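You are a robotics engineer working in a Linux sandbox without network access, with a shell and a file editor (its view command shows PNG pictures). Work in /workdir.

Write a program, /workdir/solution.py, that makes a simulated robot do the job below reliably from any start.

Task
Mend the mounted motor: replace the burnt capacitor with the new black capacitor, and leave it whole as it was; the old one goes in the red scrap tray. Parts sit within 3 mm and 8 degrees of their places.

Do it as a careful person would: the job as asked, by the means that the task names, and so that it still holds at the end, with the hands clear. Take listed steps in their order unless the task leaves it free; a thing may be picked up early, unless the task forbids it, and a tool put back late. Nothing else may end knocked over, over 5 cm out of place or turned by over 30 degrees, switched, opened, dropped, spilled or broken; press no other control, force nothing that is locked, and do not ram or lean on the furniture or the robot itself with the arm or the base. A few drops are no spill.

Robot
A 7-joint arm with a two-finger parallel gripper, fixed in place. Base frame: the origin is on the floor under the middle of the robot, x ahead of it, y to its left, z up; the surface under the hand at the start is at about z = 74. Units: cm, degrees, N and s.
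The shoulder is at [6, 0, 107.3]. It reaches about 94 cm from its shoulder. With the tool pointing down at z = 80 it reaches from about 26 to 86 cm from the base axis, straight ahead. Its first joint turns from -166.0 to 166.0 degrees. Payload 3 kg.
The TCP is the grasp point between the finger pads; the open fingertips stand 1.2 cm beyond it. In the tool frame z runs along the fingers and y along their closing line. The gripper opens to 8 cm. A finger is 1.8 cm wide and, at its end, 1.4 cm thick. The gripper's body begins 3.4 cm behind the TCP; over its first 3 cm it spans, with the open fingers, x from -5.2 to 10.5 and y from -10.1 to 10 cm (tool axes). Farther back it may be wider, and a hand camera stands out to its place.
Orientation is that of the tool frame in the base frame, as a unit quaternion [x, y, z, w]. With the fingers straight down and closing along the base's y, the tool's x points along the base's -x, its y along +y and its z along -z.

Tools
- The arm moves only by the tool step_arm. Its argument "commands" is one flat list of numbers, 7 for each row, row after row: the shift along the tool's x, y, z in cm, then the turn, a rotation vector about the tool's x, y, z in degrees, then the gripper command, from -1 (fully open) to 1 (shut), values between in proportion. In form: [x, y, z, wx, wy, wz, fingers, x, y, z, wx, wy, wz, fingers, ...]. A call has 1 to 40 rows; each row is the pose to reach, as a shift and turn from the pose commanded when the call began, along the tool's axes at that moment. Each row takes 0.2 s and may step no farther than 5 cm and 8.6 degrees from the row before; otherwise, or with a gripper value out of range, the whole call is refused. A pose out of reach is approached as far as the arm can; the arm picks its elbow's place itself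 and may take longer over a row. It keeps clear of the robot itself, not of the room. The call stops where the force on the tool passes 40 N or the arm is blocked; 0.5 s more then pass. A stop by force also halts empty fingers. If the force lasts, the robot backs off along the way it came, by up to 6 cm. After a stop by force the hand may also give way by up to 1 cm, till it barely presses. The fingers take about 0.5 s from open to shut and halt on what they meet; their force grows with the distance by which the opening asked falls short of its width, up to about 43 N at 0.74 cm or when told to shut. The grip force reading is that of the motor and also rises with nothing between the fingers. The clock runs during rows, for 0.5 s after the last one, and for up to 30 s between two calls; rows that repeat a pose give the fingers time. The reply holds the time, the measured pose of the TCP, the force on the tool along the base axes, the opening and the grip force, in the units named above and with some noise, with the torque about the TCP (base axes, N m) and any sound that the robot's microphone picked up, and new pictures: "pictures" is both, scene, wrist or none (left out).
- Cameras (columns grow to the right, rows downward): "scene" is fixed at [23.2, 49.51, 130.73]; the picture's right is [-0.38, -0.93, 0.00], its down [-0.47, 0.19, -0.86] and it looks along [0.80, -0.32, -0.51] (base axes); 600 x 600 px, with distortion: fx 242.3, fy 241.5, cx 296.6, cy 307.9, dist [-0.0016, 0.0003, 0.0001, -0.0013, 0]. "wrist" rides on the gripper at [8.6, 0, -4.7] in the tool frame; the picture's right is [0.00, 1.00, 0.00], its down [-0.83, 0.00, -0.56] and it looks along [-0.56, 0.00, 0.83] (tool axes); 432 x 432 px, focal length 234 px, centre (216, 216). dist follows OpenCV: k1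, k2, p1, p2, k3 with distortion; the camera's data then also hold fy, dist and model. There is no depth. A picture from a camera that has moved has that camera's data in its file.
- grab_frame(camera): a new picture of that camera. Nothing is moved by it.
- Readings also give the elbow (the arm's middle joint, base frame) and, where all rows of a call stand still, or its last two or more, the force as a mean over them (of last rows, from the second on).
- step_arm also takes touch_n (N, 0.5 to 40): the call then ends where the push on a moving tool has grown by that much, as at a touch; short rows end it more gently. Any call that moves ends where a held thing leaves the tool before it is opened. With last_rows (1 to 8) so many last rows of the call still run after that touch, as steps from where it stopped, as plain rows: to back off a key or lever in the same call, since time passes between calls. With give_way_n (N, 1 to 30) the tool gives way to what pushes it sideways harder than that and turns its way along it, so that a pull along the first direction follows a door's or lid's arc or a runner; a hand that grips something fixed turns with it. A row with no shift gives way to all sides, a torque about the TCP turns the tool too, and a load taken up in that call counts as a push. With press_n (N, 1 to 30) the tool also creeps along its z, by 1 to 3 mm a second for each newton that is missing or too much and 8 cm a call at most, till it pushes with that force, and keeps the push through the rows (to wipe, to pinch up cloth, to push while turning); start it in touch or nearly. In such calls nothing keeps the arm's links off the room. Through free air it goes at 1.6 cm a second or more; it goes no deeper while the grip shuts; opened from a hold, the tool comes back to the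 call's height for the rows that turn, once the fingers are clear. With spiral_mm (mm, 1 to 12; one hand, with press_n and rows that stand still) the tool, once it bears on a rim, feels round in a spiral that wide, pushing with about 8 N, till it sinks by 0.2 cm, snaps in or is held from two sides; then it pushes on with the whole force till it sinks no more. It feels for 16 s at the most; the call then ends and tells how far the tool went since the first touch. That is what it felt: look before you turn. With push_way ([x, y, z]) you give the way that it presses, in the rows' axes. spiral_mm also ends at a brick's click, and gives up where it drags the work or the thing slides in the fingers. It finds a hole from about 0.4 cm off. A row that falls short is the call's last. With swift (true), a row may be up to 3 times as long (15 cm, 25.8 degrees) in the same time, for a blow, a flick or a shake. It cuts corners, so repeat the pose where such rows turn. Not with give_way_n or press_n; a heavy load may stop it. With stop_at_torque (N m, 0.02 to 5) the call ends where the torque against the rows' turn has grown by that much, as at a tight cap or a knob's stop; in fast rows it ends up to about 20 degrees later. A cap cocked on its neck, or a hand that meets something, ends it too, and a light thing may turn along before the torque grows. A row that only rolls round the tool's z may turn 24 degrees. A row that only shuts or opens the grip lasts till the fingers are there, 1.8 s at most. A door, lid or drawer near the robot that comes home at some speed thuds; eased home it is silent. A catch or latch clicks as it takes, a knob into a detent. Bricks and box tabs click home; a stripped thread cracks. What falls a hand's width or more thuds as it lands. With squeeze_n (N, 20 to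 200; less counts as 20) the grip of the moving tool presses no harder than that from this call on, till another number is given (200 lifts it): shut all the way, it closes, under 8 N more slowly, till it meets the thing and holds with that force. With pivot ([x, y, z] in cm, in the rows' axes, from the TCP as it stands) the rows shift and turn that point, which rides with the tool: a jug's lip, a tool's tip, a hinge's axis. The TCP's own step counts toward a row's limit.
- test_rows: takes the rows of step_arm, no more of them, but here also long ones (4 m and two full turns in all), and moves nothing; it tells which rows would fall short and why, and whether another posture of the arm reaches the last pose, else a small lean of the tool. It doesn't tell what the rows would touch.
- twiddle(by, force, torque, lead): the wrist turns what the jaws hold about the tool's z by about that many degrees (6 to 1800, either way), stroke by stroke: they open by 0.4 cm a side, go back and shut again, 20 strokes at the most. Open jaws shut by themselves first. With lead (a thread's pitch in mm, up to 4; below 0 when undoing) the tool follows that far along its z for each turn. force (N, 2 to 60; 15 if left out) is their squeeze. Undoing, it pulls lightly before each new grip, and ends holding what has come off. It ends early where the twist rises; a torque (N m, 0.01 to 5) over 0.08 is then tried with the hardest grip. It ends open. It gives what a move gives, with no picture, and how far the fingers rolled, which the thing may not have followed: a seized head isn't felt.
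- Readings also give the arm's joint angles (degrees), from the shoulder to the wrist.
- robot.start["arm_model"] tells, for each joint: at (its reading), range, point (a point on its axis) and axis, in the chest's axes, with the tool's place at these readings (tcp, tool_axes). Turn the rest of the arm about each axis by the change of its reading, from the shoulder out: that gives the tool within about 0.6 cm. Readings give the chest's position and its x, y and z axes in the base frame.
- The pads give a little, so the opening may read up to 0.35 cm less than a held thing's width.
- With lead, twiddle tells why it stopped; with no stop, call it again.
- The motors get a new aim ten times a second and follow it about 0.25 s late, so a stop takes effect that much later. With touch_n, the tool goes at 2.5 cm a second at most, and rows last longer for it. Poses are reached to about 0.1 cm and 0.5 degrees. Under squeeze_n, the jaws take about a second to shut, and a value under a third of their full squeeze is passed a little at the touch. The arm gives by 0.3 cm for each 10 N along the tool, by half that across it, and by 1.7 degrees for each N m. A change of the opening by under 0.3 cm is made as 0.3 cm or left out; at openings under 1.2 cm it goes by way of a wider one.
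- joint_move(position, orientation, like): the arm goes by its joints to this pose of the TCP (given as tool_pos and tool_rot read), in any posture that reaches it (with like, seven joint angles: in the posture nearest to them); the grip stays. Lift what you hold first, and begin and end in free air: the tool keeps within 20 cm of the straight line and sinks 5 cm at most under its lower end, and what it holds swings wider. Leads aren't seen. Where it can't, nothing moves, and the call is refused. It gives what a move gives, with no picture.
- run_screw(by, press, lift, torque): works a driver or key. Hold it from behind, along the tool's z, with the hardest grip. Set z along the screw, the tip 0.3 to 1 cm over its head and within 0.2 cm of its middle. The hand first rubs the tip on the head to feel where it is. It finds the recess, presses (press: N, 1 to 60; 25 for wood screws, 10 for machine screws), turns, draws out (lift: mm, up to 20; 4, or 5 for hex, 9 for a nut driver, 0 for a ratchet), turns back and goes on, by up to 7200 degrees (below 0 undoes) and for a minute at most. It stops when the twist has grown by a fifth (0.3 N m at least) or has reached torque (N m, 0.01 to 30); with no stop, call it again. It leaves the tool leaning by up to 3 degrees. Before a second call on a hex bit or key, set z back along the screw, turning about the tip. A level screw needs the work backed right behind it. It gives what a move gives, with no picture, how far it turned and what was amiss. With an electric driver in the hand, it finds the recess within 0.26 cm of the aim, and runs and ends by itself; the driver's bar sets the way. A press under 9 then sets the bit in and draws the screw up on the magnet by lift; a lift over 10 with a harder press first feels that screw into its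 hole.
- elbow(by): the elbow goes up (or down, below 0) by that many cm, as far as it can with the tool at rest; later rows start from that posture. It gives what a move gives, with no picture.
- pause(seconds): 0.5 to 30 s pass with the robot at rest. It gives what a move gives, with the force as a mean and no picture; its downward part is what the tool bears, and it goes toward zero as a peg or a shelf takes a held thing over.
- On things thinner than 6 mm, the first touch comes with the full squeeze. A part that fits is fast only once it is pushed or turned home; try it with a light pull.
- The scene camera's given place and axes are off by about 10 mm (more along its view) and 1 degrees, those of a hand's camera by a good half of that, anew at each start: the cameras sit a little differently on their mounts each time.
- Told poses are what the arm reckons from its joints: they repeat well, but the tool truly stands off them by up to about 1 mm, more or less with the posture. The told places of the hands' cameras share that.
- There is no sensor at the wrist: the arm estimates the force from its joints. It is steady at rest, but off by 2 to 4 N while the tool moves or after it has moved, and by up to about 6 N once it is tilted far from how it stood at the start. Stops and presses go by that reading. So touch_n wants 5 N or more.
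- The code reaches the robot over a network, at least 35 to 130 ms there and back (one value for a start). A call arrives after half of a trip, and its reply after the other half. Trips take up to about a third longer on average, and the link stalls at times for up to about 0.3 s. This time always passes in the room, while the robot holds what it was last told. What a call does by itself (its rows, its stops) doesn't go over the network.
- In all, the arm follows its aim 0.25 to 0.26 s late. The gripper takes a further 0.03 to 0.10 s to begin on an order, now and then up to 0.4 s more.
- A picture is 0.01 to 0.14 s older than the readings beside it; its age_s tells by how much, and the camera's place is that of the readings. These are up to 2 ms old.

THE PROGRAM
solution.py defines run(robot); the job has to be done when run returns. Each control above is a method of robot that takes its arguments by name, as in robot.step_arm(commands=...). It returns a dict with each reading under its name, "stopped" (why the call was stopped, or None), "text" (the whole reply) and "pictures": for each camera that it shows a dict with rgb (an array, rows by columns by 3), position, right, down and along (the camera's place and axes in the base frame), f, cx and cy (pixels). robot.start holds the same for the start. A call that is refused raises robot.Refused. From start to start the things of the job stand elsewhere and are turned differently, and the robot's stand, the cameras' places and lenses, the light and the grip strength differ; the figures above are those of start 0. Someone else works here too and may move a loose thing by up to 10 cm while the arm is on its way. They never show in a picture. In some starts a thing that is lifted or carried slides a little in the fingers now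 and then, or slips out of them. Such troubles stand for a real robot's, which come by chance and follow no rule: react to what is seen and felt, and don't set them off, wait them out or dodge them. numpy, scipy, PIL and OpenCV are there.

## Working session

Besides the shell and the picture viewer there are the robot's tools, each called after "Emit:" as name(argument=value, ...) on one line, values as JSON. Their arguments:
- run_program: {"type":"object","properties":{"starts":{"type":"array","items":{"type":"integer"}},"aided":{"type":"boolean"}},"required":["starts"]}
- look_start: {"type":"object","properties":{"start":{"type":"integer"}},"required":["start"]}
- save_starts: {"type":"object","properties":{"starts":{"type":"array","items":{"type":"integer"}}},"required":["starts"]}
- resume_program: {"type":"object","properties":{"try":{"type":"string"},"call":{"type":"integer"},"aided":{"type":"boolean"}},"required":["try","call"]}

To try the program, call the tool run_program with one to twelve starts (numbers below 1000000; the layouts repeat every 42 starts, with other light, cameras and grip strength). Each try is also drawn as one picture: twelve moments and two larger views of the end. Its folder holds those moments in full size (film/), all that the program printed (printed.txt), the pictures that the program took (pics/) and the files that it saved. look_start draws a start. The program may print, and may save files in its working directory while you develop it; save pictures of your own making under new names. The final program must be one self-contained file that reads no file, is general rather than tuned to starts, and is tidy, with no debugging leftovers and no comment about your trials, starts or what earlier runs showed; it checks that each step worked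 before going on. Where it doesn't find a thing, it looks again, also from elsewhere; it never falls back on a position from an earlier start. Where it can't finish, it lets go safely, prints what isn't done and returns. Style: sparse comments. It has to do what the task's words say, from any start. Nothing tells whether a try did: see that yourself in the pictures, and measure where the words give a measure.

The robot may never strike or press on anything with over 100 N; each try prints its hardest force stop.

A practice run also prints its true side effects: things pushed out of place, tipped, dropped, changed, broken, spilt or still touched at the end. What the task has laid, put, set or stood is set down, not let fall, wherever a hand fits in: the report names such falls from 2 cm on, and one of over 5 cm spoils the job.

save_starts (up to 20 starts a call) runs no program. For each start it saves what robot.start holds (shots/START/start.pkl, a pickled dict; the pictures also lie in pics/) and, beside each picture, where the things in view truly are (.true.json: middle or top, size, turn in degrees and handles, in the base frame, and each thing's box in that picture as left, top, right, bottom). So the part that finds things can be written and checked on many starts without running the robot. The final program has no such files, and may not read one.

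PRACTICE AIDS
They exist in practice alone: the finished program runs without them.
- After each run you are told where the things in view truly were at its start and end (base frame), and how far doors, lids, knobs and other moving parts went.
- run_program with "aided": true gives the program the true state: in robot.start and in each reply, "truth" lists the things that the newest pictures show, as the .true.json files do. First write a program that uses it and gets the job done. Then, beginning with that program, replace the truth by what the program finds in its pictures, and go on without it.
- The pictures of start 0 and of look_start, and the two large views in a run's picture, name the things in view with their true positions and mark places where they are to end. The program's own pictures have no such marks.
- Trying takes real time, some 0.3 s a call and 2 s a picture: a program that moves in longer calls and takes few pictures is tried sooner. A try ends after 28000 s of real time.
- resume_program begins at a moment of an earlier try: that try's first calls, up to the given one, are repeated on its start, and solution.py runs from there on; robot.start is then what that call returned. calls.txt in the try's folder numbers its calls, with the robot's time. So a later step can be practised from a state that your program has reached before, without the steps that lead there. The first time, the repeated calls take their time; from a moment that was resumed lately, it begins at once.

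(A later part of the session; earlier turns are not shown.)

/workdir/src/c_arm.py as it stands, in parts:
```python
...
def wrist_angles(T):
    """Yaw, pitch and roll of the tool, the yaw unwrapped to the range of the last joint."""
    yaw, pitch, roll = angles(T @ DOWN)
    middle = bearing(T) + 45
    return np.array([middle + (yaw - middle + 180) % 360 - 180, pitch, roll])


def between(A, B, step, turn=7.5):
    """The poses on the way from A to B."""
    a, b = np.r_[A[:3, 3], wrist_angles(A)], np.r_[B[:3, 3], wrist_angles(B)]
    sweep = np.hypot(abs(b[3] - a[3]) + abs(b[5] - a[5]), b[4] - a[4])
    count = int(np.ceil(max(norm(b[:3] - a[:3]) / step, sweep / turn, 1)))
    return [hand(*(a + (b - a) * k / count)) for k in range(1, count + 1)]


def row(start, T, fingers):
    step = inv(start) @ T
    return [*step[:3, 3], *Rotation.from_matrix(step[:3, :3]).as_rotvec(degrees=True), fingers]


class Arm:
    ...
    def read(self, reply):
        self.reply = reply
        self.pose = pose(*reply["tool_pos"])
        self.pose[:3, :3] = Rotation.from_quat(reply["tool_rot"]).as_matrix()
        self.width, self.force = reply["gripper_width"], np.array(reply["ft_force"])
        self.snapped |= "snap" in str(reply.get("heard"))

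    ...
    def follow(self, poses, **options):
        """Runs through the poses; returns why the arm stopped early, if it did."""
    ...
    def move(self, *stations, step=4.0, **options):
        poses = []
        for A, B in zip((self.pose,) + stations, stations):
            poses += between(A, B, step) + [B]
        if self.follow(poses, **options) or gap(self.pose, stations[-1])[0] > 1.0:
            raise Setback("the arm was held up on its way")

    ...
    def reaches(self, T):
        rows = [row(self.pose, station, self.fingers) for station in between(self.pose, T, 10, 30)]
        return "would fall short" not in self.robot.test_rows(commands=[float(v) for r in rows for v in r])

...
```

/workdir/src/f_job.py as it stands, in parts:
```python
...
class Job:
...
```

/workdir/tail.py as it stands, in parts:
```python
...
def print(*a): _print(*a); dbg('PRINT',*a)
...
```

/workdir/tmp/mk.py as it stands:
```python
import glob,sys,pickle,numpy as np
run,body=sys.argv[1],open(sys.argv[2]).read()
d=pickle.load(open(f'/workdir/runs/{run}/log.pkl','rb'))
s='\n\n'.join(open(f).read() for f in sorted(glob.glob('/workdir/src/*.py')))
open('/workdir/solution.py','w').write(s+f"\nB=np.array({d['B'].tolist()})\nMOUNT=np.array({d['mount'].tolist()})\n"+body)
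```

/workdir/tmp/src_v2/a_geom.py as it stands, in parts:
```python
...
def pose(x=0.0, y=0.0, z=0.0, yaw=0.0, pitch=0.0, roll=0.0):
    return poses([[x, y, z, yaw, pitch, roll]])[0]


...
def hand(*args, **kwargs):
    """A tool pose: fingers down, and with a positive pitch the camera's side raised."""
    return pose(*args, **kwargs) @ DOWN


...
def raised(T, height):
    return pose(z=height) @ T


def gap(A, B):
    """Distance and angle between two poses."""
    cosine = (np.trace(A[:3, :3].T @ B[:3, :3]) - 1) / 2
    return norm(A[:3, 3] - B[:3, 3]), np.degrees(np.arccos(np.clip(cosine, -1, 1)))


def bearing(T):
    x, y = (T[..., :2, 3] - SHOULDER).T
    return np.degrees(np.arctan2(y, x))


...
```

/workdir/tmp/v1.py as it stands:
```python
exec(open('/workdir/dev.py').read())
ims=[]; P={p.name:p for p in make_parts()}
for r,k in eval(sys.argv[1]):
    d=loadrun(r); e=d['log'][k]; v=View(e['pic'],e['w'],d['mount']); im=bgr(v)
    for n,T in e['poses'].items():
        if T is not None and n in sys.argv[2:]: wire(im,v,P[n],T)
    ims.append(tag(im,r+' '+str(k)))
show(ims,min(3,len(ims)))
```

View /workdir/tmp/v.png

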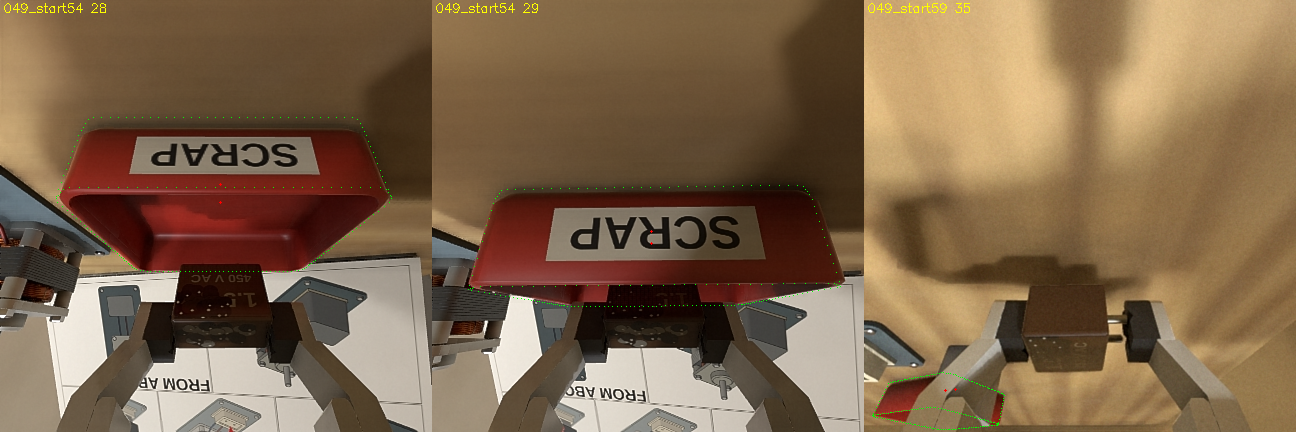

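```bash
cd /workdir && python tmp/v1.py "[('050_start106',k) for k in (24,25,27,41,47,48)]" "burnt capacitor"; cat > tmp/body_r.py <<'P'
def run(robot):
    job=Job(robot); arm=job.arm; job.bench=B
    print(robot.start.get('joint angles'), np.round(arm.pose[:3,3],1), np.round(wrist_angles(arm.pose)))
    for T in (B@hand(0,0,4.33), B@hand(-0.5,0,4.33,180), B@hand(4.3,18.5,3.5,0,-24), B@hand(-19,-12,2.5,0,-40)):
        rows=[row(arm.pose,s,-1) for s in between(arm.pose,T,10,30)]
        print(np.round(T[:3,3],1), len(rows), robot.test_rows(commands=[float(v) for r in rows for v in r])[:420])
P
python tmp/mk.py 050_start106 tmp/body_r.py
```

```text
(no output)
```

View /workdir/tmp/v.png

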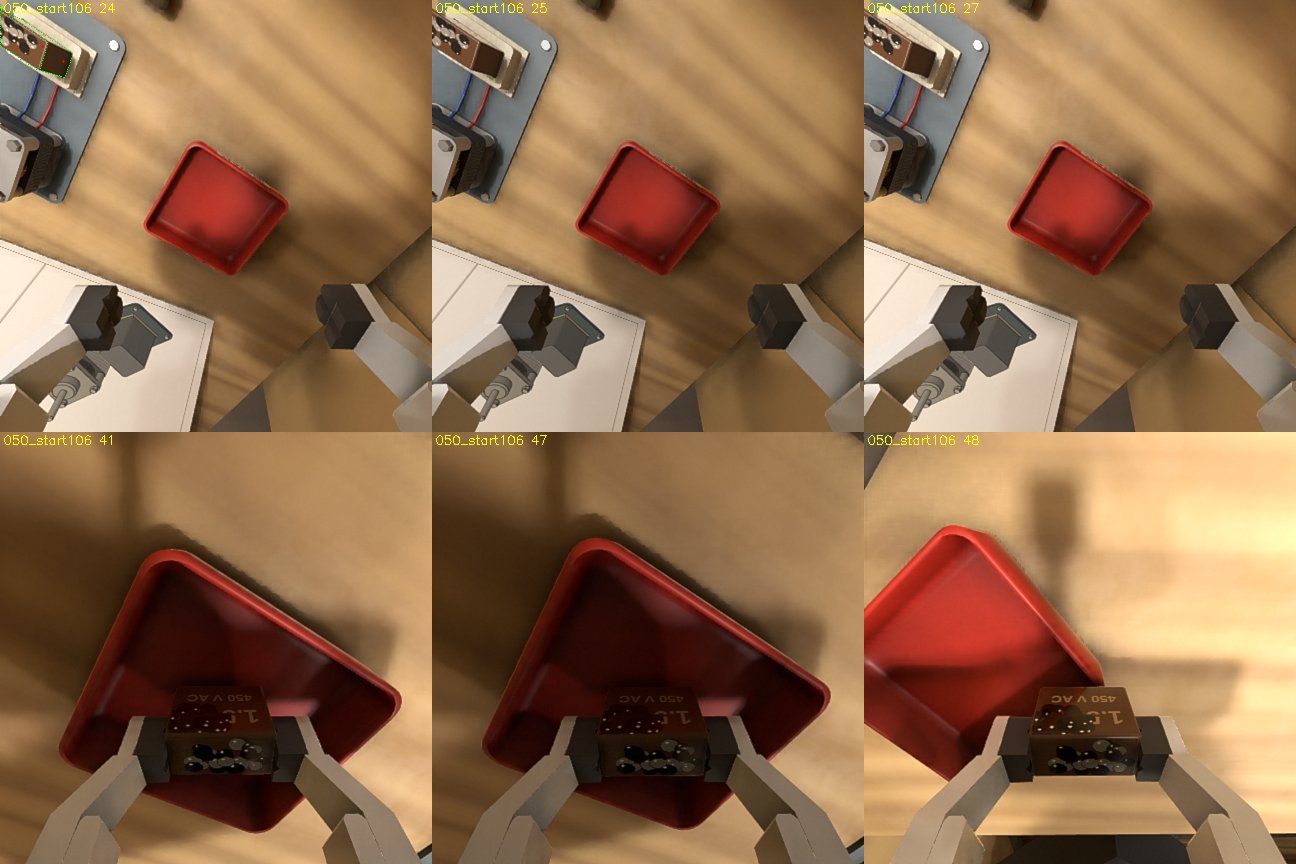

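Emit:
resume_program(try="050_start106", call=106)

```text
start 106: the program crashed; ended at 165 s after 1 calls; force stops 0; side effects: none; picture: runs/051_start106/film.png
truly, at the start (base frame, cm): new black capacitor middle [41.2, 58.0, 75.0], turned 26.0 degrees; grey capacitor cover middle [33.0, 59.9, 77.2], turned -45.0 degrees; scrap tray top [23.1, 75.9, 74.4], turned -45.0 degrees
truly, at the end (base frame, cm): new black capacitor middle [39.6, 49.0, 76.1], turned 135.0 degrees; grey capacitor cover middle [24.1, 55.5, 76.3], turned -45.0 degrees; burnt capacitor middle [33.0, 59.9, 77.0], turned -45.0 degrees; scrap tray top [23.1, 75.9, 74.4], turned -45.0 degrees; red scrap tray middle [23.1, 75.9, 75.5], turned -45.0 degrees; leaflet middle [48.9, 85.3, 87.3], turned -39.0 degrees; green lead middle [53.8, 46.8, 74.3]
[80.1, 71.7, -10.4, 25.0, 9.4, 95.7, -2.1] [22.5 74.1 91.3] [78. 12. -0.]
Traceback (most recent call last):
  File "solution.py", line 1353, in run
    print(np.round(T[:3,3],1), len(rows), robot.test_rows(commands=[float(v) for r in rows for v in r])[:420])
                                          ~~~~~~~~~~~~~~~~~~~~~~~~~~~~~~~~~~~~~~~~~~~~~~~~~~~~~~~~~~~~~^^^^^^
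KeyError: slice(None, 420, None)
```

```bash
cd /workdir && sed -i 's/robot.test_rows(commands=\[float(v) for r in rows for v in r\])\[:420\]/str({k:v for k,v in robot.test_rows(commands=[float(v) for r in rows for v in r]).items() if k!="text"})[:520]/' tmp/body_r.py && python tmp/mk.py 050_start106 tmp/body_r.py
```

```text
(no output)
```

Emit:
resume_program(try="050_start106", call=106)

```text
start 106: the program ran to its end; ended at 166 s after 4 calls; force stops 0; side effects: none; picture: runs/052_start106/film.png
truly, at the start (base frame, cm): new black capacitor middle [41.2, 58.0, 75.0], turned 26.0 degrees; grey capacitor cover middle [33.0, 59.9, 77.2], turned -45.0 degrees; scrap tray top [23.1, 75.9, 74.4], turned -45.0 degrees
truly, at the end (base frame, cm): new black capacitor middle [39.6, 49.0, 76.1], turned 135.0 degrees; grey capacitor cover middle [24.1, 55.5, 76.3], turned -45.0 degrees; burnt capacitor middle [33.0, 59.9, 77.0], turned -45.0 degrees; scrap tray top [23.1, 75.9, 74.4], turned -45.0 degrees; red scrap tray middle [23.1, 75.9, 75.5], turned -45.0 degrees; leaflet middle [48.9, 85.3, 87.3], turned -39.0 degrees; green lead middle [53.8, 46.8, 74.3]
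[80.1, 71.7, -10.4, 25.0, 9.4, 95.7, -2.1] [22.5 74.1 91.3] [78. 12. -0.]
[32.9 59.9 78.4] 3 {'stopped': None, 'would fall short': 'row 1, 2, 3 (row 1: joint 4 at its end (1 is at the shoulder); short by 5.2 cm and 9.0 degrees; another posture of the arm reaches the last pose)', 'pictures': {}}
[32.6 59.6 78.4] 5 {'stopped': None, 'would fall short': 'row 1, 2, 3, 4, 5 (row 1: joint 4 at its end (1 is at the shoulder); short by 2.5 cm and 17.0 degrees; another posture of the arm reaches the last pose)', 'pictures': {}}
[22.9 76.  77.6] 2 {'stopped': None, 'would fall short': 'row 1, 2 (row 1: joint 4 at its end (1 is at the shoulder); short by 5.2 cm and 18.0 degrees; another posture of the arm reaches the last pose)', 'pictures': {}}
[28.  38.  76.6] 4 {'stopped': None, 'would fall short': 'row 1, 2, 3, 4 (row 1: the arm is stretched; short by 9.0 cm and 14.0 degrees; another posture of the arm reaches the last pose)', 'pictures': {}}
```

```bash
cd /workdir && cat > tmp/body_r.py <<'P'
def run(robot):
    job=Job(robot); arm=job.arm; job.bench=B
    print([j for j in robot.start.get('arm_model',{}).get('joints',[])][3:4] if 'arm_model' in robot.start else '')
    def tests():
        for T in (B@hand(0,0,4.33), B@hand(4.3,18.5,3.5,0,-24), B@hand(-19,-12,2.5,0,-40)):
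            for s,t in ((10,30),(4,8),(1.5,4)):
                rows=[row(arm.pose,x,-1) for x in between(arm.pose,T,s,t)][:40]
                print(np.round(T[:3,3],1), len(rows), robot.test_rows(commands=[float(v) for r in rows for v in r]).get('would fall short','ok')[:130])
    tests()
    T=pose(*-3*pose(yaw=bearing(arm.pose))[:3,0])@arm.pose
    arm.move(T,step=1.5); print('moved',gap(arm.pose,T),arm.reply['joint angles'])
    tests()
P
python tmp/mk.py 050_start106 tmp/body_r.py; grep -h "shut" runs/0[2-5]*_start*/log.txt | tr -d '[],' | awk '{print $7}' | sort -n | head -12 | tr '\n' ' '
```

```text
27.5 39.5 46.2 46.5 47.5 60.8 66.4 66.4 67.9 71.0 72.5 75.9 
```

Emit:
resume_program(try="050_start106", call=106)

```text
start 106: the program crashed; ended at 167 s after 10 calls; force stops 0; side effects: none; picture: runs/053_start106/film.png
truly, at the start (base frame, cm): new black capacitor middle [41.2, 58.0, 75.0], turned 26.0 degrees; grey capacitor cover middle [33.0, 59.9, 77.2], turned -45.0 degrees; scrap tray top [23.1, 75.9, 74.4], turned -45.0 degrees
truly, at the end (base frame, cm): new black capacitor middle [39.6, 49.0, 76.1], turned 135.0 degrees; grey capacitor cover middle [24.1, 55.5, 76.3], turned -45.0 degrees; burnt capacitor middle [33.0, 59.9, 77.0], turned -45.0 degrees; scrap tray top [23.1, 75.9, 74.4], turned -45.0 degrees; red scrap tray middle [23.1, 75.9, 75.5], turned -45.0 degrees; leaflet middle [48.9, 85.3, 87.3], turned -39.0 degrees; green lead middle [53.8, 46.8, 74.3]; green plug middle [45.4, 38.5, 74.6], turned 135.0 degrees
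[]
[32.9 59.9 78.4] 3 row 1, 2, 3 (row 1: joint 4 at its end (1 is at the shoulder); short by 5.2 cm and 9.0 degrees; another posture of the arm reaches
[32.9 59.9 78.4] 6 row 1, 2, 3, 4, 5, 6 (row 1: joint 4 at its end (1 is at the shoulder); short by 1.7 cm and 3.0 degrees; another posture of the ar
[32.9 59.9 78.4] 15 row 2, 3, 4, 5, 6, 7, 8, 9, 10, 11, 12, 13, 14, 15 (row 2: joint 4 at its end (1 is at the shoulder); short by 0.8 cm and 1.0 degr
[22.9 76.  77.6] 2 row 1, 2 (row 1: joint 4 at its end (1 is at the shoulder); short by 5.2 cm and 18.0 degrees; another posture of the arm reaches t
[22.9 76.  77.6] 7 row 2, 3, 4, 5, 6, 7 (row 2: joint 4 at its end (1 is at the shoulder); short by 2.1 cm and 8.0 degrees; another posture of the ar
[22.9 76.  77.6] 13 row 2, 3, 4, 5, 6, 7, 8, 9, 10, 11, 12, 13 (row 2: joint 4 at its end (1 is at the shoulder); short by 0.4 cm and 2.0 degrees; ano
[28.  38.  76.6] 4 row 1, 2, 3, 4 (row 1: the arm is stretched; short by 9.0 cm and 14.0 degrees; another posture of the arm reaches the last pose)
[28.  38.  76.6] 10 row 1, 2, 3, 4, 5, 6, 7, 8, 9, 10 (row 1: the arm is stretched; short by 3.2 cm and 5.0 degrees; another posture of the arm reache
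[28.  38.  76.6] 27 row 1, 2, 3, 4, 5, 6, 7, 8, 9, 10, 11, 12, 13, 14, 15, 16, 17, 18, 19, 20, 21, 22, 23, 24, 25, 26, 27 (row 1: joint 4 at its end (
Traceback (most recent call last):
  File "solution.py", line 1358, in run
    arm.move(T,step=1.5); print('moved',gap(arm.pose,T),arm.reply['joint angles'])
    ~~~~~~~~^^^^^^^^^^^^
  File "solution.py", line 613, in move
    raise Setback("the arm was held up on its way")
<run_path>.Setback: the arm was held up on its way
```

```bash
cd /workdir && cat > tmp/body_r.py <<'P'
def run(robot):
    job=Job(robot); arm=job.arm; job.bench=B
    def st(tag): print(tag,np.round(arm.pose[:3,3],2),arm.reply['joint angles'],arm.reply['stopped'],arm.reaches(B@hand(0,0,4.33)))
    st('start')
    T=pose(*-3*pose(yaw=bearing(arm.pose))[:3,0])@arm.pose
    arm.follow(between(arm.pose,T,1.5)+[T]); st('inward')
    arm.read(robot.elbow(by=25)); st('elbow')
    T=pose(*-3*pose(yaw=bearing(arm.pose))[:3,0])@raised(arm.pose,1)
    like=list(arm.reply['joint angles']); like[3]=60
    try:
        arm.read(robot.joint_move(position=T[:3,3].tolist(),orientation=Rotation.from_matrix(T[:3,:3]).as_quat().tolist(),like=like)); st('joint'); print(gap(arm.pose,T),arm.reply['t'])
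    except robot.Refused as e: print(e)
P
python tmp/mk.py 050_start106 tmp/body_r.py
```

```text
(no output)
```

Emit:
resume_program(try="050_start106", call=106)

```text
start 106: the program ran to its end; ended at 172 s after 7 calls; force stops 0; side effects: none; picture: runs/054_start106/film.png
truly, at the start (base frame, cm): new black capacitor middle [41.2, 58.0, 75.0], turned 26.0 degrees; grey capacitor cover middle [33.0, 59.9, 77.2], turned -45.0 degrees; scrap tray top [23.1, 75.9, 74.4], turned -45.0 degrees
truly, at the end (base frame, cm): new black capacitor middle [39.6, 49.0, 76.1], turned 135.0 degrees; grey capacitor cover middle [24.1, 55.5, 76.3], turned -45.0 degrees; burnt capacitor middle [33.0, 59.9, 77.0], turned -45.0 degrees; scrap tray top [23.1, 75.9, 74.4], turned -45.0 degrees; red scrap tray middle [23.1, 75.9, 75.5], turned -45.0 degrees; leaflet middle [48.9, 85.3, 87.3], turned -39.0 degrees; green plug middle [45.4, 38.5, 74.6], turned 135.0 degrees; green lead middle [53.8, 46.8, 74.3]
start [22.53 74.12 91.27] [80.1, 71.7, -10.4, 25.0, 9.4, 95.7, -2.1] None False
inward [22.27 72.92 91.25] [77.7, 81.6, -5.1, 6.4, 5.2, 104.5, -0.7] None False
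elbow [22.25 72.9  91.25] [80.8, 87.0, -121.6, 6.6, 120.7, 108.9, -2.8] None False
joint [21.57 70.   92.22] [112.1, 94.5, -107.7, 60.6, 97.6, 114.4, -26.0] None True
(np.float64(0.04936200381661785), np.float64(0.1967136610139671)) 171.9
```

```bash
cd /workdir && wc -l src/*.py && cat src/c_arm.py
```

```text
  100 src/a_geom.py
   74 src/b2_bench.py
  300 src/b3_parts.py
   65 src/b_view.py
  120 src/c_arm.py
   98 src/d_room.py
  196 src/e_plan.py
  377 src/f_job.py
 1330 total
class Setback(Exception):
    """A step went wrong and may be tried again."""


def wrist_angles(T):
    """Yaw, pitch and roll of the tool, the yaw unwrapped to the range of the last joint."""
    yaw, pitch, roll = angles(T @ DOWN)
    middle = bearing(T) + 45
    return np.array([middle + (yaw - middle + 180) % 360 - 180, pitch, roll])


def between(A, B, step, turn=7.5):
    """The poses on the way from A to B."""
    a, b = np.r_[A[:3, 3], wrist_angles(A)], np.r_[B[:3, 3], wrist_angles(B)]
    sweep = np.hypot(abs(b[3] - a[3]) + abs(b[5] - a[5]), b[4] - a[4])
    count = int(np.ceil(max(norm(b[:3] - a[:3]) / step, sweep / turn, 1)))
    return [hand(*(a + (b - a) * k / count)) for k in range(1, count + 1)]


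def row(start, T, fingers):
    step = inv(start) @ T
    return [*step[:3, 3], *Rotation.from_matrix(step[:3, :3]).as_rotvec(degrees=True), fingers]


class Arm:
    def __init__(self, robot):
        self.robot = robot
        self.fingers = -1.0
        self.held, self.snapped = None, False
        self.read(robot.start)

    def read(self, reply):
        self.reply = reply
        self.pose = pose(*reply["tool_pos"])
        self.pose[:3, :3] = Rotation.from_quat(reply["tool_rot"]).as_matrix()
        self.width, self.force = reply["gripper_width"], np.array(reply["ft_force"])
        self.snapped |= "snap" in str(reply.get("heard"))

    def send(self, rows, **options):
        try:
            self.read(self.robot.step_arm(commands=[float(v) for r in rows for v in r], **options))
        except self.robot.Refused as refusal:
            raise Setback(f"a move was refused ({refusal})")
        if self.held and ("left" in (self.reply["stopped"] or "") or self.width < self.held - 0.6):
            self.held = None
            raise Setback("the part slipped out of the fingers")
        return self.reply["stopped"]

    def follow(self, poses, **options):
        """Runs through the poses; returns why the arm stopped early, if it did."""
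        while poses:
            count = 1
            while count < min(len(poses), 40) and gap(self.pose, poses[count])[1] < 165:
                count += 1
            stopped = self.send([row(self.pose, T, self.fingers) for T in poses[:count]], **options)
            if stopped:
                return stopped
            poses = poses[count:]
        return None

    def move(self, *stations, step=4.0, **options):
        poses = []
        for A, B in zip((self.pose,) + stations, stations):
            poses += between(A, B, step) + [B]
        if self.follow(poses, **options) or gap(self.pose, stations[-1])[0] > 1.0:
            raise Setback("the arm was held up on its way")

    def settle(self, T):
        for _ in range(3):
            far, turn = gap(self.pose, T)
            if far < 0.06 and turn < 0.3:
                break
            self.follow(between(self.pose, T, 1.0) + [T])

    def feel(self, T, slack, step=0.4):
        """Moves slowly towards T until something is touched; tells whether it came within slack of T."""
        for _ in range(2):
            self.follow(between(self.pose, T, step, 2.0) + [T], touch_n=7)
            if gap(self.pose, T)[0] < slack:
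                return True
        return False

    def press(self, force, rows=3, shift=(0, 0, 0), **options):
        """Pushes straight down, with the aim moved by a shift in the base's axes."""
        axes = self.pose[:3, :3].T
        self.send([[*axes @ shift, 0, 0, 0, self.fingers]] * rows, press_n=force, push_way=(-axes[:, 2]).tolist(), **options)

    def ease(self):
        """Takes the load of a press off the tool."""
        for _ in range(5):
            if norm(self.force) > 5:
                self.send([[*self.pose[:3, :3].T @ self.force * [0.02, 0.02, 0.04], 0, 0, 0, self.fingers]] * 2)

    def open(self, width=8.0):
        self.held = None
        self.fingers = 1 - width / 4
        self.send([[0] * 6 + [self.fingers]] * 2)

    def shut(self, width):
        self.fingers = 1.0
        self.send([[0] * 6 + [1.0]] * 3)
        if abs(self.width - width + 0.1) > 0.4:
            raise Setback(f"the fingers closed to {self.width} cm instead of {width} cm")
        self.held = self.width

    def reaches(self, T):
        rows = [row(self.pose, station, self.fingers) for station in between(self.pose, T, 10, 30)]
        return "would fall short" not in self.robot.test_rows(commands=[float(v) for r in rows for v in r])

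    def visit(self, T):
        """Moves straight to T if that is within reach, and tells whether it was."""
        within = self.reaches(T)
        if within:
            self.move(T)
        return within

    def raise_elbow(self):
        """Brings the elbow back over the arm if it has swung aside."""
        if abs(self.reply["joint angles"][2]) > 20:
            self.read(self.robot.elbow(by=25))
```

```bash
cd /workdir && cat src/f_job.py
```

```text
# Looks at the bench: x, y, distance, yaw and pitch.
SURVEY = [(-10, 15, 28, 0, 10), (0, 0, 24, -55, 0), (-2, -6, 20, 0, 25), (2, -6, 24, 55, 0), (-12, -22, 28, 0, 10)]
AREAS = [(-6, -10), (-10, 8), (6, 12), (8, -14), (-18, -10), (-8, -26), (-6, 22)]
FOUND = 0.55
# How far a held part may be off, along and about the tool's axes.
SLIDES = [(0.4, 0.1, 0.4, 4, 0, 3), (0.5, 0.1, 0.5, 2, 10, 0), (0.6, 0.2, 0.6, 6, 12, 5)]


def sits_at(part, place, reach, tilt):
    """Whether a part is at a place, either way round."""
    return any(far < reach and turn < tilt for far, turn in (gap(part.pose, place @ pose(yaw=yaw)) for yaw in (0, 180)))


class Job:
    def __init__(self, robot):
        self.robot, self.arm = robot, Arm(robot)
        self.mount, self.bench, self.room = np.eye(4), None, None
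        self.new, self.old, self.cover, self.tray = self.parts = make_parts()
        self.load, self.grasp = None, None

    def seat(self, part):
        return self.bench @ pose(z=part.seat)

    def known(self, but=None):
        boxes = bench_boxes(self.bench)
        for part in self.parts:
            if part is not but and part.pose is not None:
                boxes.update(part.boxes(part.pose))
        if self.arm.held and but not in (None, self.load):
            boxes.update(self.load.boxes(self.arm.pose @ inv(self.grasp)))
        return boxes

    def view(self):
        view = View(self.robot.grab_frame(camera="wrist")["pictures"]["wrist"], self.arm.width, self.mount)
        if self.room and not self.arm.held:
            self.room.note(view)
        return view

    def body(self):
        """Points on the hand and on what it holds."""
        points = hand_points(self.arm.width)
        return np.float32(np.r_[points, apply(inv(self.grasp), self.load.points)]) if self.arm.held else points

    def travel(self, T):
        """Goes to T, or to the height of travel over it; what is held is carried low and slowly."""
        heights = self.room.heights(self.known().values(), 0.8)
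        lowest = TABLE_Z + (3 if self.arm.held else 9)
        care = dict(step=2.5, touch_n=18) if self.arm.held else {}
        self.arm.move(*self.room.route(heights, self.arm.pose, T, self.body(), lowest), **care)
        if not self.arm.held and lean_of(T) < 20:
            self.arm.raise_elbow()

    def look_at(self, spot, distance, turn=0, pitch=12):
        """Takes a picture of a spot, at the nearest pitch that is clear and within reach."""
        pitches = np.array([12, 0, -12, -24])
        tools = np.array([looking(spot, distance, bearing(pose(*spot)) + turn, each) for each in pitches])
        spare = self.room.spare(self.room.heights(self.known().values(), 1.0), tools, self.body())
        lifts = np.maximum(np.maximum(1.5 - spare, TABLE_Z + 10 - tools[:, 2, 3]), 0)
        for k in np.argsort(lifts + 0.25 * abs(pitches - pitch)):
            if self.arm.reaches(raised(tools[k], lifts[k])):
                self.travel(raised(tools[k], lifts[k]))
                break
        return self.view()

    def sight_bench(self):
        """Sweeps high over the table; yields each likely pose of the bench."""
        height, ahead = max(self.arm.pose[2, 3], TABLE_Z + 31), bearing(self.arm.pose)
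        for turn in (None, 35, 0, -35, 70, -70):
            if turn is not None:
                self.arm.move(pose(*SHOULDER, 0, np.clip(ahead + turn, -80, 80)) @ hand(42, 0, height))
            score, bench = find_plate([self.view()])
            for sure in (1.0, 0.5):
                if 0.15 < score < sure:
                    T = looking(apply(bench, [2, 0, 0]), 42, bearing(bench), 0)
                    score, bench = find_plate([self.view()]) if self.arm.visit(raised(T, height - T[2, 3])) else (0, None)
            if score > 0.42:
                yield bench
                self.arm.move(raised(self.arm.pose, height - self.arm.pose[2, 3]))

    def survey(self):
        for bench in self.sight_bench():
            self.arm.visit(bench @ looking([0, -4, 0], 31, 0, 0))
            views = [self.view()]
            score, bench = find_plate(views)
            if score > 0.35:
                views += [self.view() for x, y, *way in SURVEY if self.arm.visit(bench @ looking([x, y, 0], *way))]
                mount, bench, fitting = calibrate(views, bench)
                if fitting >= 60:
                    break
        else:
            raise Setback("the motor was not found")
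        self.mount, self.bench, self.room = mount, bench, Room(bench)
        for view in views:
            view.mount = mount
            self.room.note(view)
        self.cover.pose, self.old.pose = self.seat(self.cover), self.seat(self.old)
        for part in (self.tray, self.new):
            score, part.pose = self.find(part, views, bench[:3, 3], 40)
            if score < 1.5 * FOUND:
                self.locate(part, bench[:3, 3] if part.pose is None else part.pose[:3, 3])
        self.room.solid = self.room.back & self.room.wide(self.known().values())

    def find(self, part, views, middle, reach):
        """Searches the views for a part within reach of a spot."""
        known = self.known(part)
        spots = apply(self.bench, grid(np.arange(-28, 21, 0.7), np.arange(-40, 32, 0.7), [0]))
        spots = spots[norm(spots[:, :2] - middle[:2], axis=1) < reach]
        if part is self.tray:
            return search(part, views, known, spots)
        hints = [self.seat(part), self.bench @ BLOCK][:1 + bool(part.pins)]
        hints = [place for place in hints if norm(place[:2, 3] - middle[:2]) < reach and not self.taken(part, place)]
        self.room.screen(known.values(), views)
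        score, place = search(part, views, known, spots, hints)
        floats = place is None or self.room.spare(self.room.tops(known.values(), 0.3), place[None], part.points)[0] > 0.8
        return (0.0, None) if floats else (score, place)

    def seek(self, part, spot, reach, distance, pitch):
        spot = np.array([*spot[:2], TABLE_Z + 1])
        return self.find(part, [self.look_at(spot, distance, turn, pitch) for turn in (-55, 0, 55)], spot, reach)

    def taken(self, part, place):
        twin = self.old if part is self.new else self.new
        return bool(part.pins) and twin.pose is not None and gap(twin.pose, place)[0] < 1.5

    def locate(self, part, near):
        """Looks for a part from three sides, first near where it was and then all over the bench."""
        part.pose = None
        for spot in [near] + [apply(self.bench, [x, y, 0]) for x, y in AREAS]:
            score, place = self.seek(part, spot, 14, 22, 12)
            if score > 0.5 * FOUND and (score < 1.8 * FOUND or norm(place[:2, 3] - spot[:2]) > 8 or part is self.cover and lean_of(place) > 10):
                score, place = self.seek(part, place[:3, 3], 4, 2 * part.half.max() + 15, 12 if part is self.tray else -10)
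            if score > FOUND:
                part.pose = place
                return
        raise Setback(f"the {part.name} was not found")

    def check(self, part, view, least=0.7 * FOUND):
        """Whether a view agrees with where a part is thought to be; corrects that pose, or forgets it."""
        evidence = Evidence(view, part, part.pose[:3, 3], self.known(part))
        share = evidence.visible(part.pose)
        if share < 0.3:
            return True
        score, place = track([evidence], part.pose, [(0.4, 0.4, 0, 5, 0, 0)])
        far, turn = gap(place, part.pose)
        if score < least * share or far > 0.5 * part.half.max() or turn > 12:
            part.pose = None
        elif not sits_at(part, self.seat(part), 0.01, 0.1):
            part.pose = place
        return part.pose is not None

    def measure(self, view):
        """Corrects the grasp for how the part has slid or turned between the pads; returns how well that fits."""
        place = view.tool @ inv(self.grasp)
        evidence = [Evidence(view, self.load, place[:3, 3], self.known())]
        score, place = track(evidence, place, SLIDES, view.tool)
        if score > 0.8 * FOUND:
            self.grasp = inv(place) @ view.tool
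        return score

    def planner(self, part):
        return Planner(self.arm, self.room, self.bench, self.tray.pose, part, list(self.known(part).values()))

    def take(self, part, aim):
        arm, missed = self.arm, part.missed
        for _ in range(3):
            planned = part.pose
            plugged = sits_at(part, self.seat(part), 0.7, 8) or sits_at(part, self.bench @ BLOCK, 0.7, 15)
            tool, grasp, width, opening = self.planner(part).choose_pick(aim, 3 + lean_of(planned) if plugged else 60, missed)
            part.missed = missed + [tool]
            over = apply(planned, part.corners)[:, 2].max() + 1.25 - tool[2, 3]
            self.travel(raised(tool, over + 4))
            arm.open(opening)
            for height in (over + 4, over + 0.8):
                arm.move(raised(part.pose @ inv(planned) @ tool, height), step=2.5)
                if not self.check(part, self.view()):
                    raise Setback(f"the {part.name} is not where it was")
                if not sits_at(part, planned, 0.35, 5):
                    break
            else:
                break
        tool = part.pose @ inv(planned) @ tool
        part.pose = part.left = None
        if not arm.feel(tool, 0.3):
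            raise Setback(f"the fingers met something on their way to the {part.name}")
        arm.settle(tool)
        arm.shut(width)
        part.missed = []
        self.room.bare |= self.room.tops(part.boxes(planned).values(), 1.6) > 0
        self.load, self.grasp = part, grasp @ inv(tool) @ arm.pose
        self.grasp[:3, :3] = grasp[:3, :3]
        arm.move(raised(arm.pose, 1.5), step=0.3 if plugged else 0.7)

    def put(self, part, aim):
        arm, planner = self.arm, self.planner(part)
        for again in range(3):
            planned = self.grasp
            kind, place = planner.choose_place(aim, planned, arm.held)
            self.travel(place @ planned)
            view = self.view()
            self.measure(view)
            if kind == "tray" and not again and not self.check(self.tray, view, 0.5 * FOUND):
                raise Setback("the tray is not where it was")
            far, turn = gap(planned, self.grasp)
            if far < 0.3 and turn < 3:
                break
        entry = {"seat": 1.3 if part.pins else 1.85, "block": 1.3}.get(kind, 0.8)
        if not arm.feel(raised(place @ self.grasp, entry), 0.3):
            raise Setback(f"the {part.name} met something on its way down")
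        if kind == "seat":
            self.plug_in(place, entry)
        else:
            self.set_down(place, entry, kind)
        self.let_go()
        part.left, part.pose = kind, levelled(part, place)
        self.withdraw()
        if gap(part.pose, place)[1] > 12:
            part.pose = None
        else:
            arm.open()
            self.travel(hand(*place[:2, 3], TABLE_Z + 10, angles(self.bench)[0]))
            self.check(part, self.view(), 1.1 * FOUND)

    def short_of(self, place):
        """How far the held part still is above its place."""
        return (self.arm.pose @ inv(self.grasp))[2, 3] - place[2, 3]

    def line_up(self, place, height):
        self.measure(self.view())
        self.arm.settle(raised(place @ self.grasp, height))

    def plug_in(self, place, entry):
        """Feels the held part into the socket and presses it till it snaps home."""
        arm = self.arm
        for spiral in (3, 3, 4):
            self.line_up(place, entry)
            if lean_of(arm.pose) > 15:
                raise Setback(f"the {self.load.name} has turned in the fingers")
            arm.snapped = False
            arm.press(28, spiral_mm=spiral)
            if not arm.snapped and self.within(place, 0.6):
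                self.push_home()
            if arm.snapped or self.within(place, 0.12):
                return
            arm.move(raised(arm.pose, entry - self.short_of(place)), step=0.3)
        raise Setback(f"the {self.load.name} did not snap home")

    def within(self, place, height):
        return self.measure(self.view()) > FOUND and self.short_of(place) < height

    def push_home(self):
        """Under load the arm yields outward and can leave the part on the socket's rim, so it is drawn inward."""
        arm = self.arm
        inward = -pose(yaw=bearing(arm.pose))[:3, 0]
        for _ in range(5):
            shift = 0.03 * arm.force * [1, 1, 0] + 0.15 * inward
            arm.press(30, 12, shift / max(norm(shift) / 0.35, 1))
            if arm.snapped:
                break
        arm.ease()

    def set_down(self, place, entry, kind):
        if kind == "block":
            self.line_up(place, entry)
        if not self.arm.feel(raised(place @ self.grasp, -0.7), 1.1, 0.2) and kind == "block":
            self.arm.press(10, spiral_mm=4)
        if self.short_of(place) > (1.0 if kind == "table" else 0.55):
            raise Setback(f"the {self.load.name} did not go down into its place")

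    def let_go(self):
        """Opens the fingers and lifts them a little; if the part comes along on a pad, sets it down afresh."""
        arm, width, down = self.arm, self.arm.held, self.arm.pose
        for _ in range(4):
            arm.open(width + RELEASE)
            arm.move(raised(down, 1.2), step=0.7)
            view = self.view()
            places = [tool @ inv(self.grasp) for tool in (down, view.tool @ pose(y=RELEASE / 2), view.tool @ pose(y=-RELEASE / 2))]
            evidence = [Evidence(view, self.load, places[0][:3, 3], self.known())]
            stays, *clings = (refine(evidence, place, [0.1, 0.1, 0.1, 1.5, 1.5, 1.5], softness=(0.05, 0))[0] for place in places)
            if max(clings) < max(stays, 1.2 * FOUND):
                return
            arm.feel(down, 0.3)
            arm.shut(width)
        raise Setback(f"the {self.load.name} clings to a finger")

    def withdraw(self):
        """Lifts the empty hand straight out from among the things."""
        self.arm.move(raised(self.arm.pose, max(TABLE_Z + 10 - self.arm.pose[2, 3], 0)), step=2.5)

    def arrived(self, part, aim):
        if aim == "seat":
            return part.left == "seat" and sits_at(part, self.seat(part), 0.6, 5)
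        if aim == "block":
            return sits_at(part, self.bench @ BLOCK, 0.6, 15)
        if aim == "tray":
            return (abs((inv(self.tray.pose) @ part.pose)[:3, 3]) < self.tray.half - 0.5).all()
        return part.left == "park" and part.pose[2, 2] > 0.98

    def bring(self, part, aim):
        """Moves a part, by as many steps and fresh tries as it takes, until it is seen to be at its aim."""
        near, troubles = self.arm.pose, []
        for _ in range(30):
            try:
                if self.tray.pose is None:
                    self.locate(self.tray, near[:3, 3])
                if not self.arm.held:
                    if part.pose is None:
                        self.locate(part, near[:3, 3])
                    if self.arrived(part, aim):
                        return
                    self.take(part, aim)
                self.put(part, aim)
                near = self.arm.pose
            except Setback as setback:
                troubles.append(str(setback))
                if troubles.count(str(setback)) > 8:
                    raise
                print(f"Trying again: {setback}.")
                near, part.pose = self.arm.pose if part.pose is None else part.pose, None
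                self.recover()
        raise Setback(f"the {part.name} could not be brought to its place")

    def recover(self):
        arm = self.arm
        try:
            if arm.held:
                arm.move(raised(arm.pose, 1.5), step=0.7)
                return
            if arm.fingers == 1 and arm.width > 0.5:
                arm.open(min(arm.width + RELEASE, 8))
            self.withdraw()
            arm.open()
        except Setback:
            arm.raise_elbow()

    def scrap(self):
        self.check(self.tray, self.look_at(self.tray.pose[:3, 3], 24))
        self.bring(self.old, "tray")

    def inspect(self):
        self.check(self.old, self.look_at(self.old.pose[:3, 3], 20), 0.5 * FOUND)
        self.bring(self.old, "tray")
        self.travel(self.bench @ hand(z=10))
        self.check(self.cover, self.view(), 1.1 * FOUND)
        self.bring(self.cover, "seat")

    def leave(self):
        """Sets down what is still held, and takes the hand clear."""
        arm = self.arm
        if arm.held:
            with suppress(Setback):
                self.put(self.load, None)
        if arm.held:
            with suppress(Setback):
                arm.feel(raised(arm.pose, TABLE_Z - arm.pose[2, 3]), 99)
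                arm.open(arm.held + RELEASE)
        with suppress(Setback):
            arm.move(raised(arm.pose, max(TABLE_Z + 20 - arm.pose[2, 3], 0)))


def run(robot):
    job = Job(robot)
    steps = [("find the motor, the tray and the new capacitor", job.survey),
             ("stand the new capacitor in the block", lambda: job.bring(job.new, "block")),
             ("take the cover off", lambda: job.bring(job.cover, "park")),
             ("put the burnt capacitor in the tray", job.scrap),
             ("plug the new capacitor in", lambda: job.bring(job.new, "seat")),
             ("put the cover back", lambda: job.bring(job.cover, "seat")),
             ("look the work over", job.inspect)]
    report = "The motor is mended and the burnt capacitor is in the tray."
    for done, (_, step) in enumerate(steps):
        try:
            step()
        except (Setback, robot.Refused) as trouble:
            report = f"Stopped, because {trouble}. Not done: {'; '.join(name for name, _ in steps[done:])}."
            break
    job.leave()
    print(report)
```

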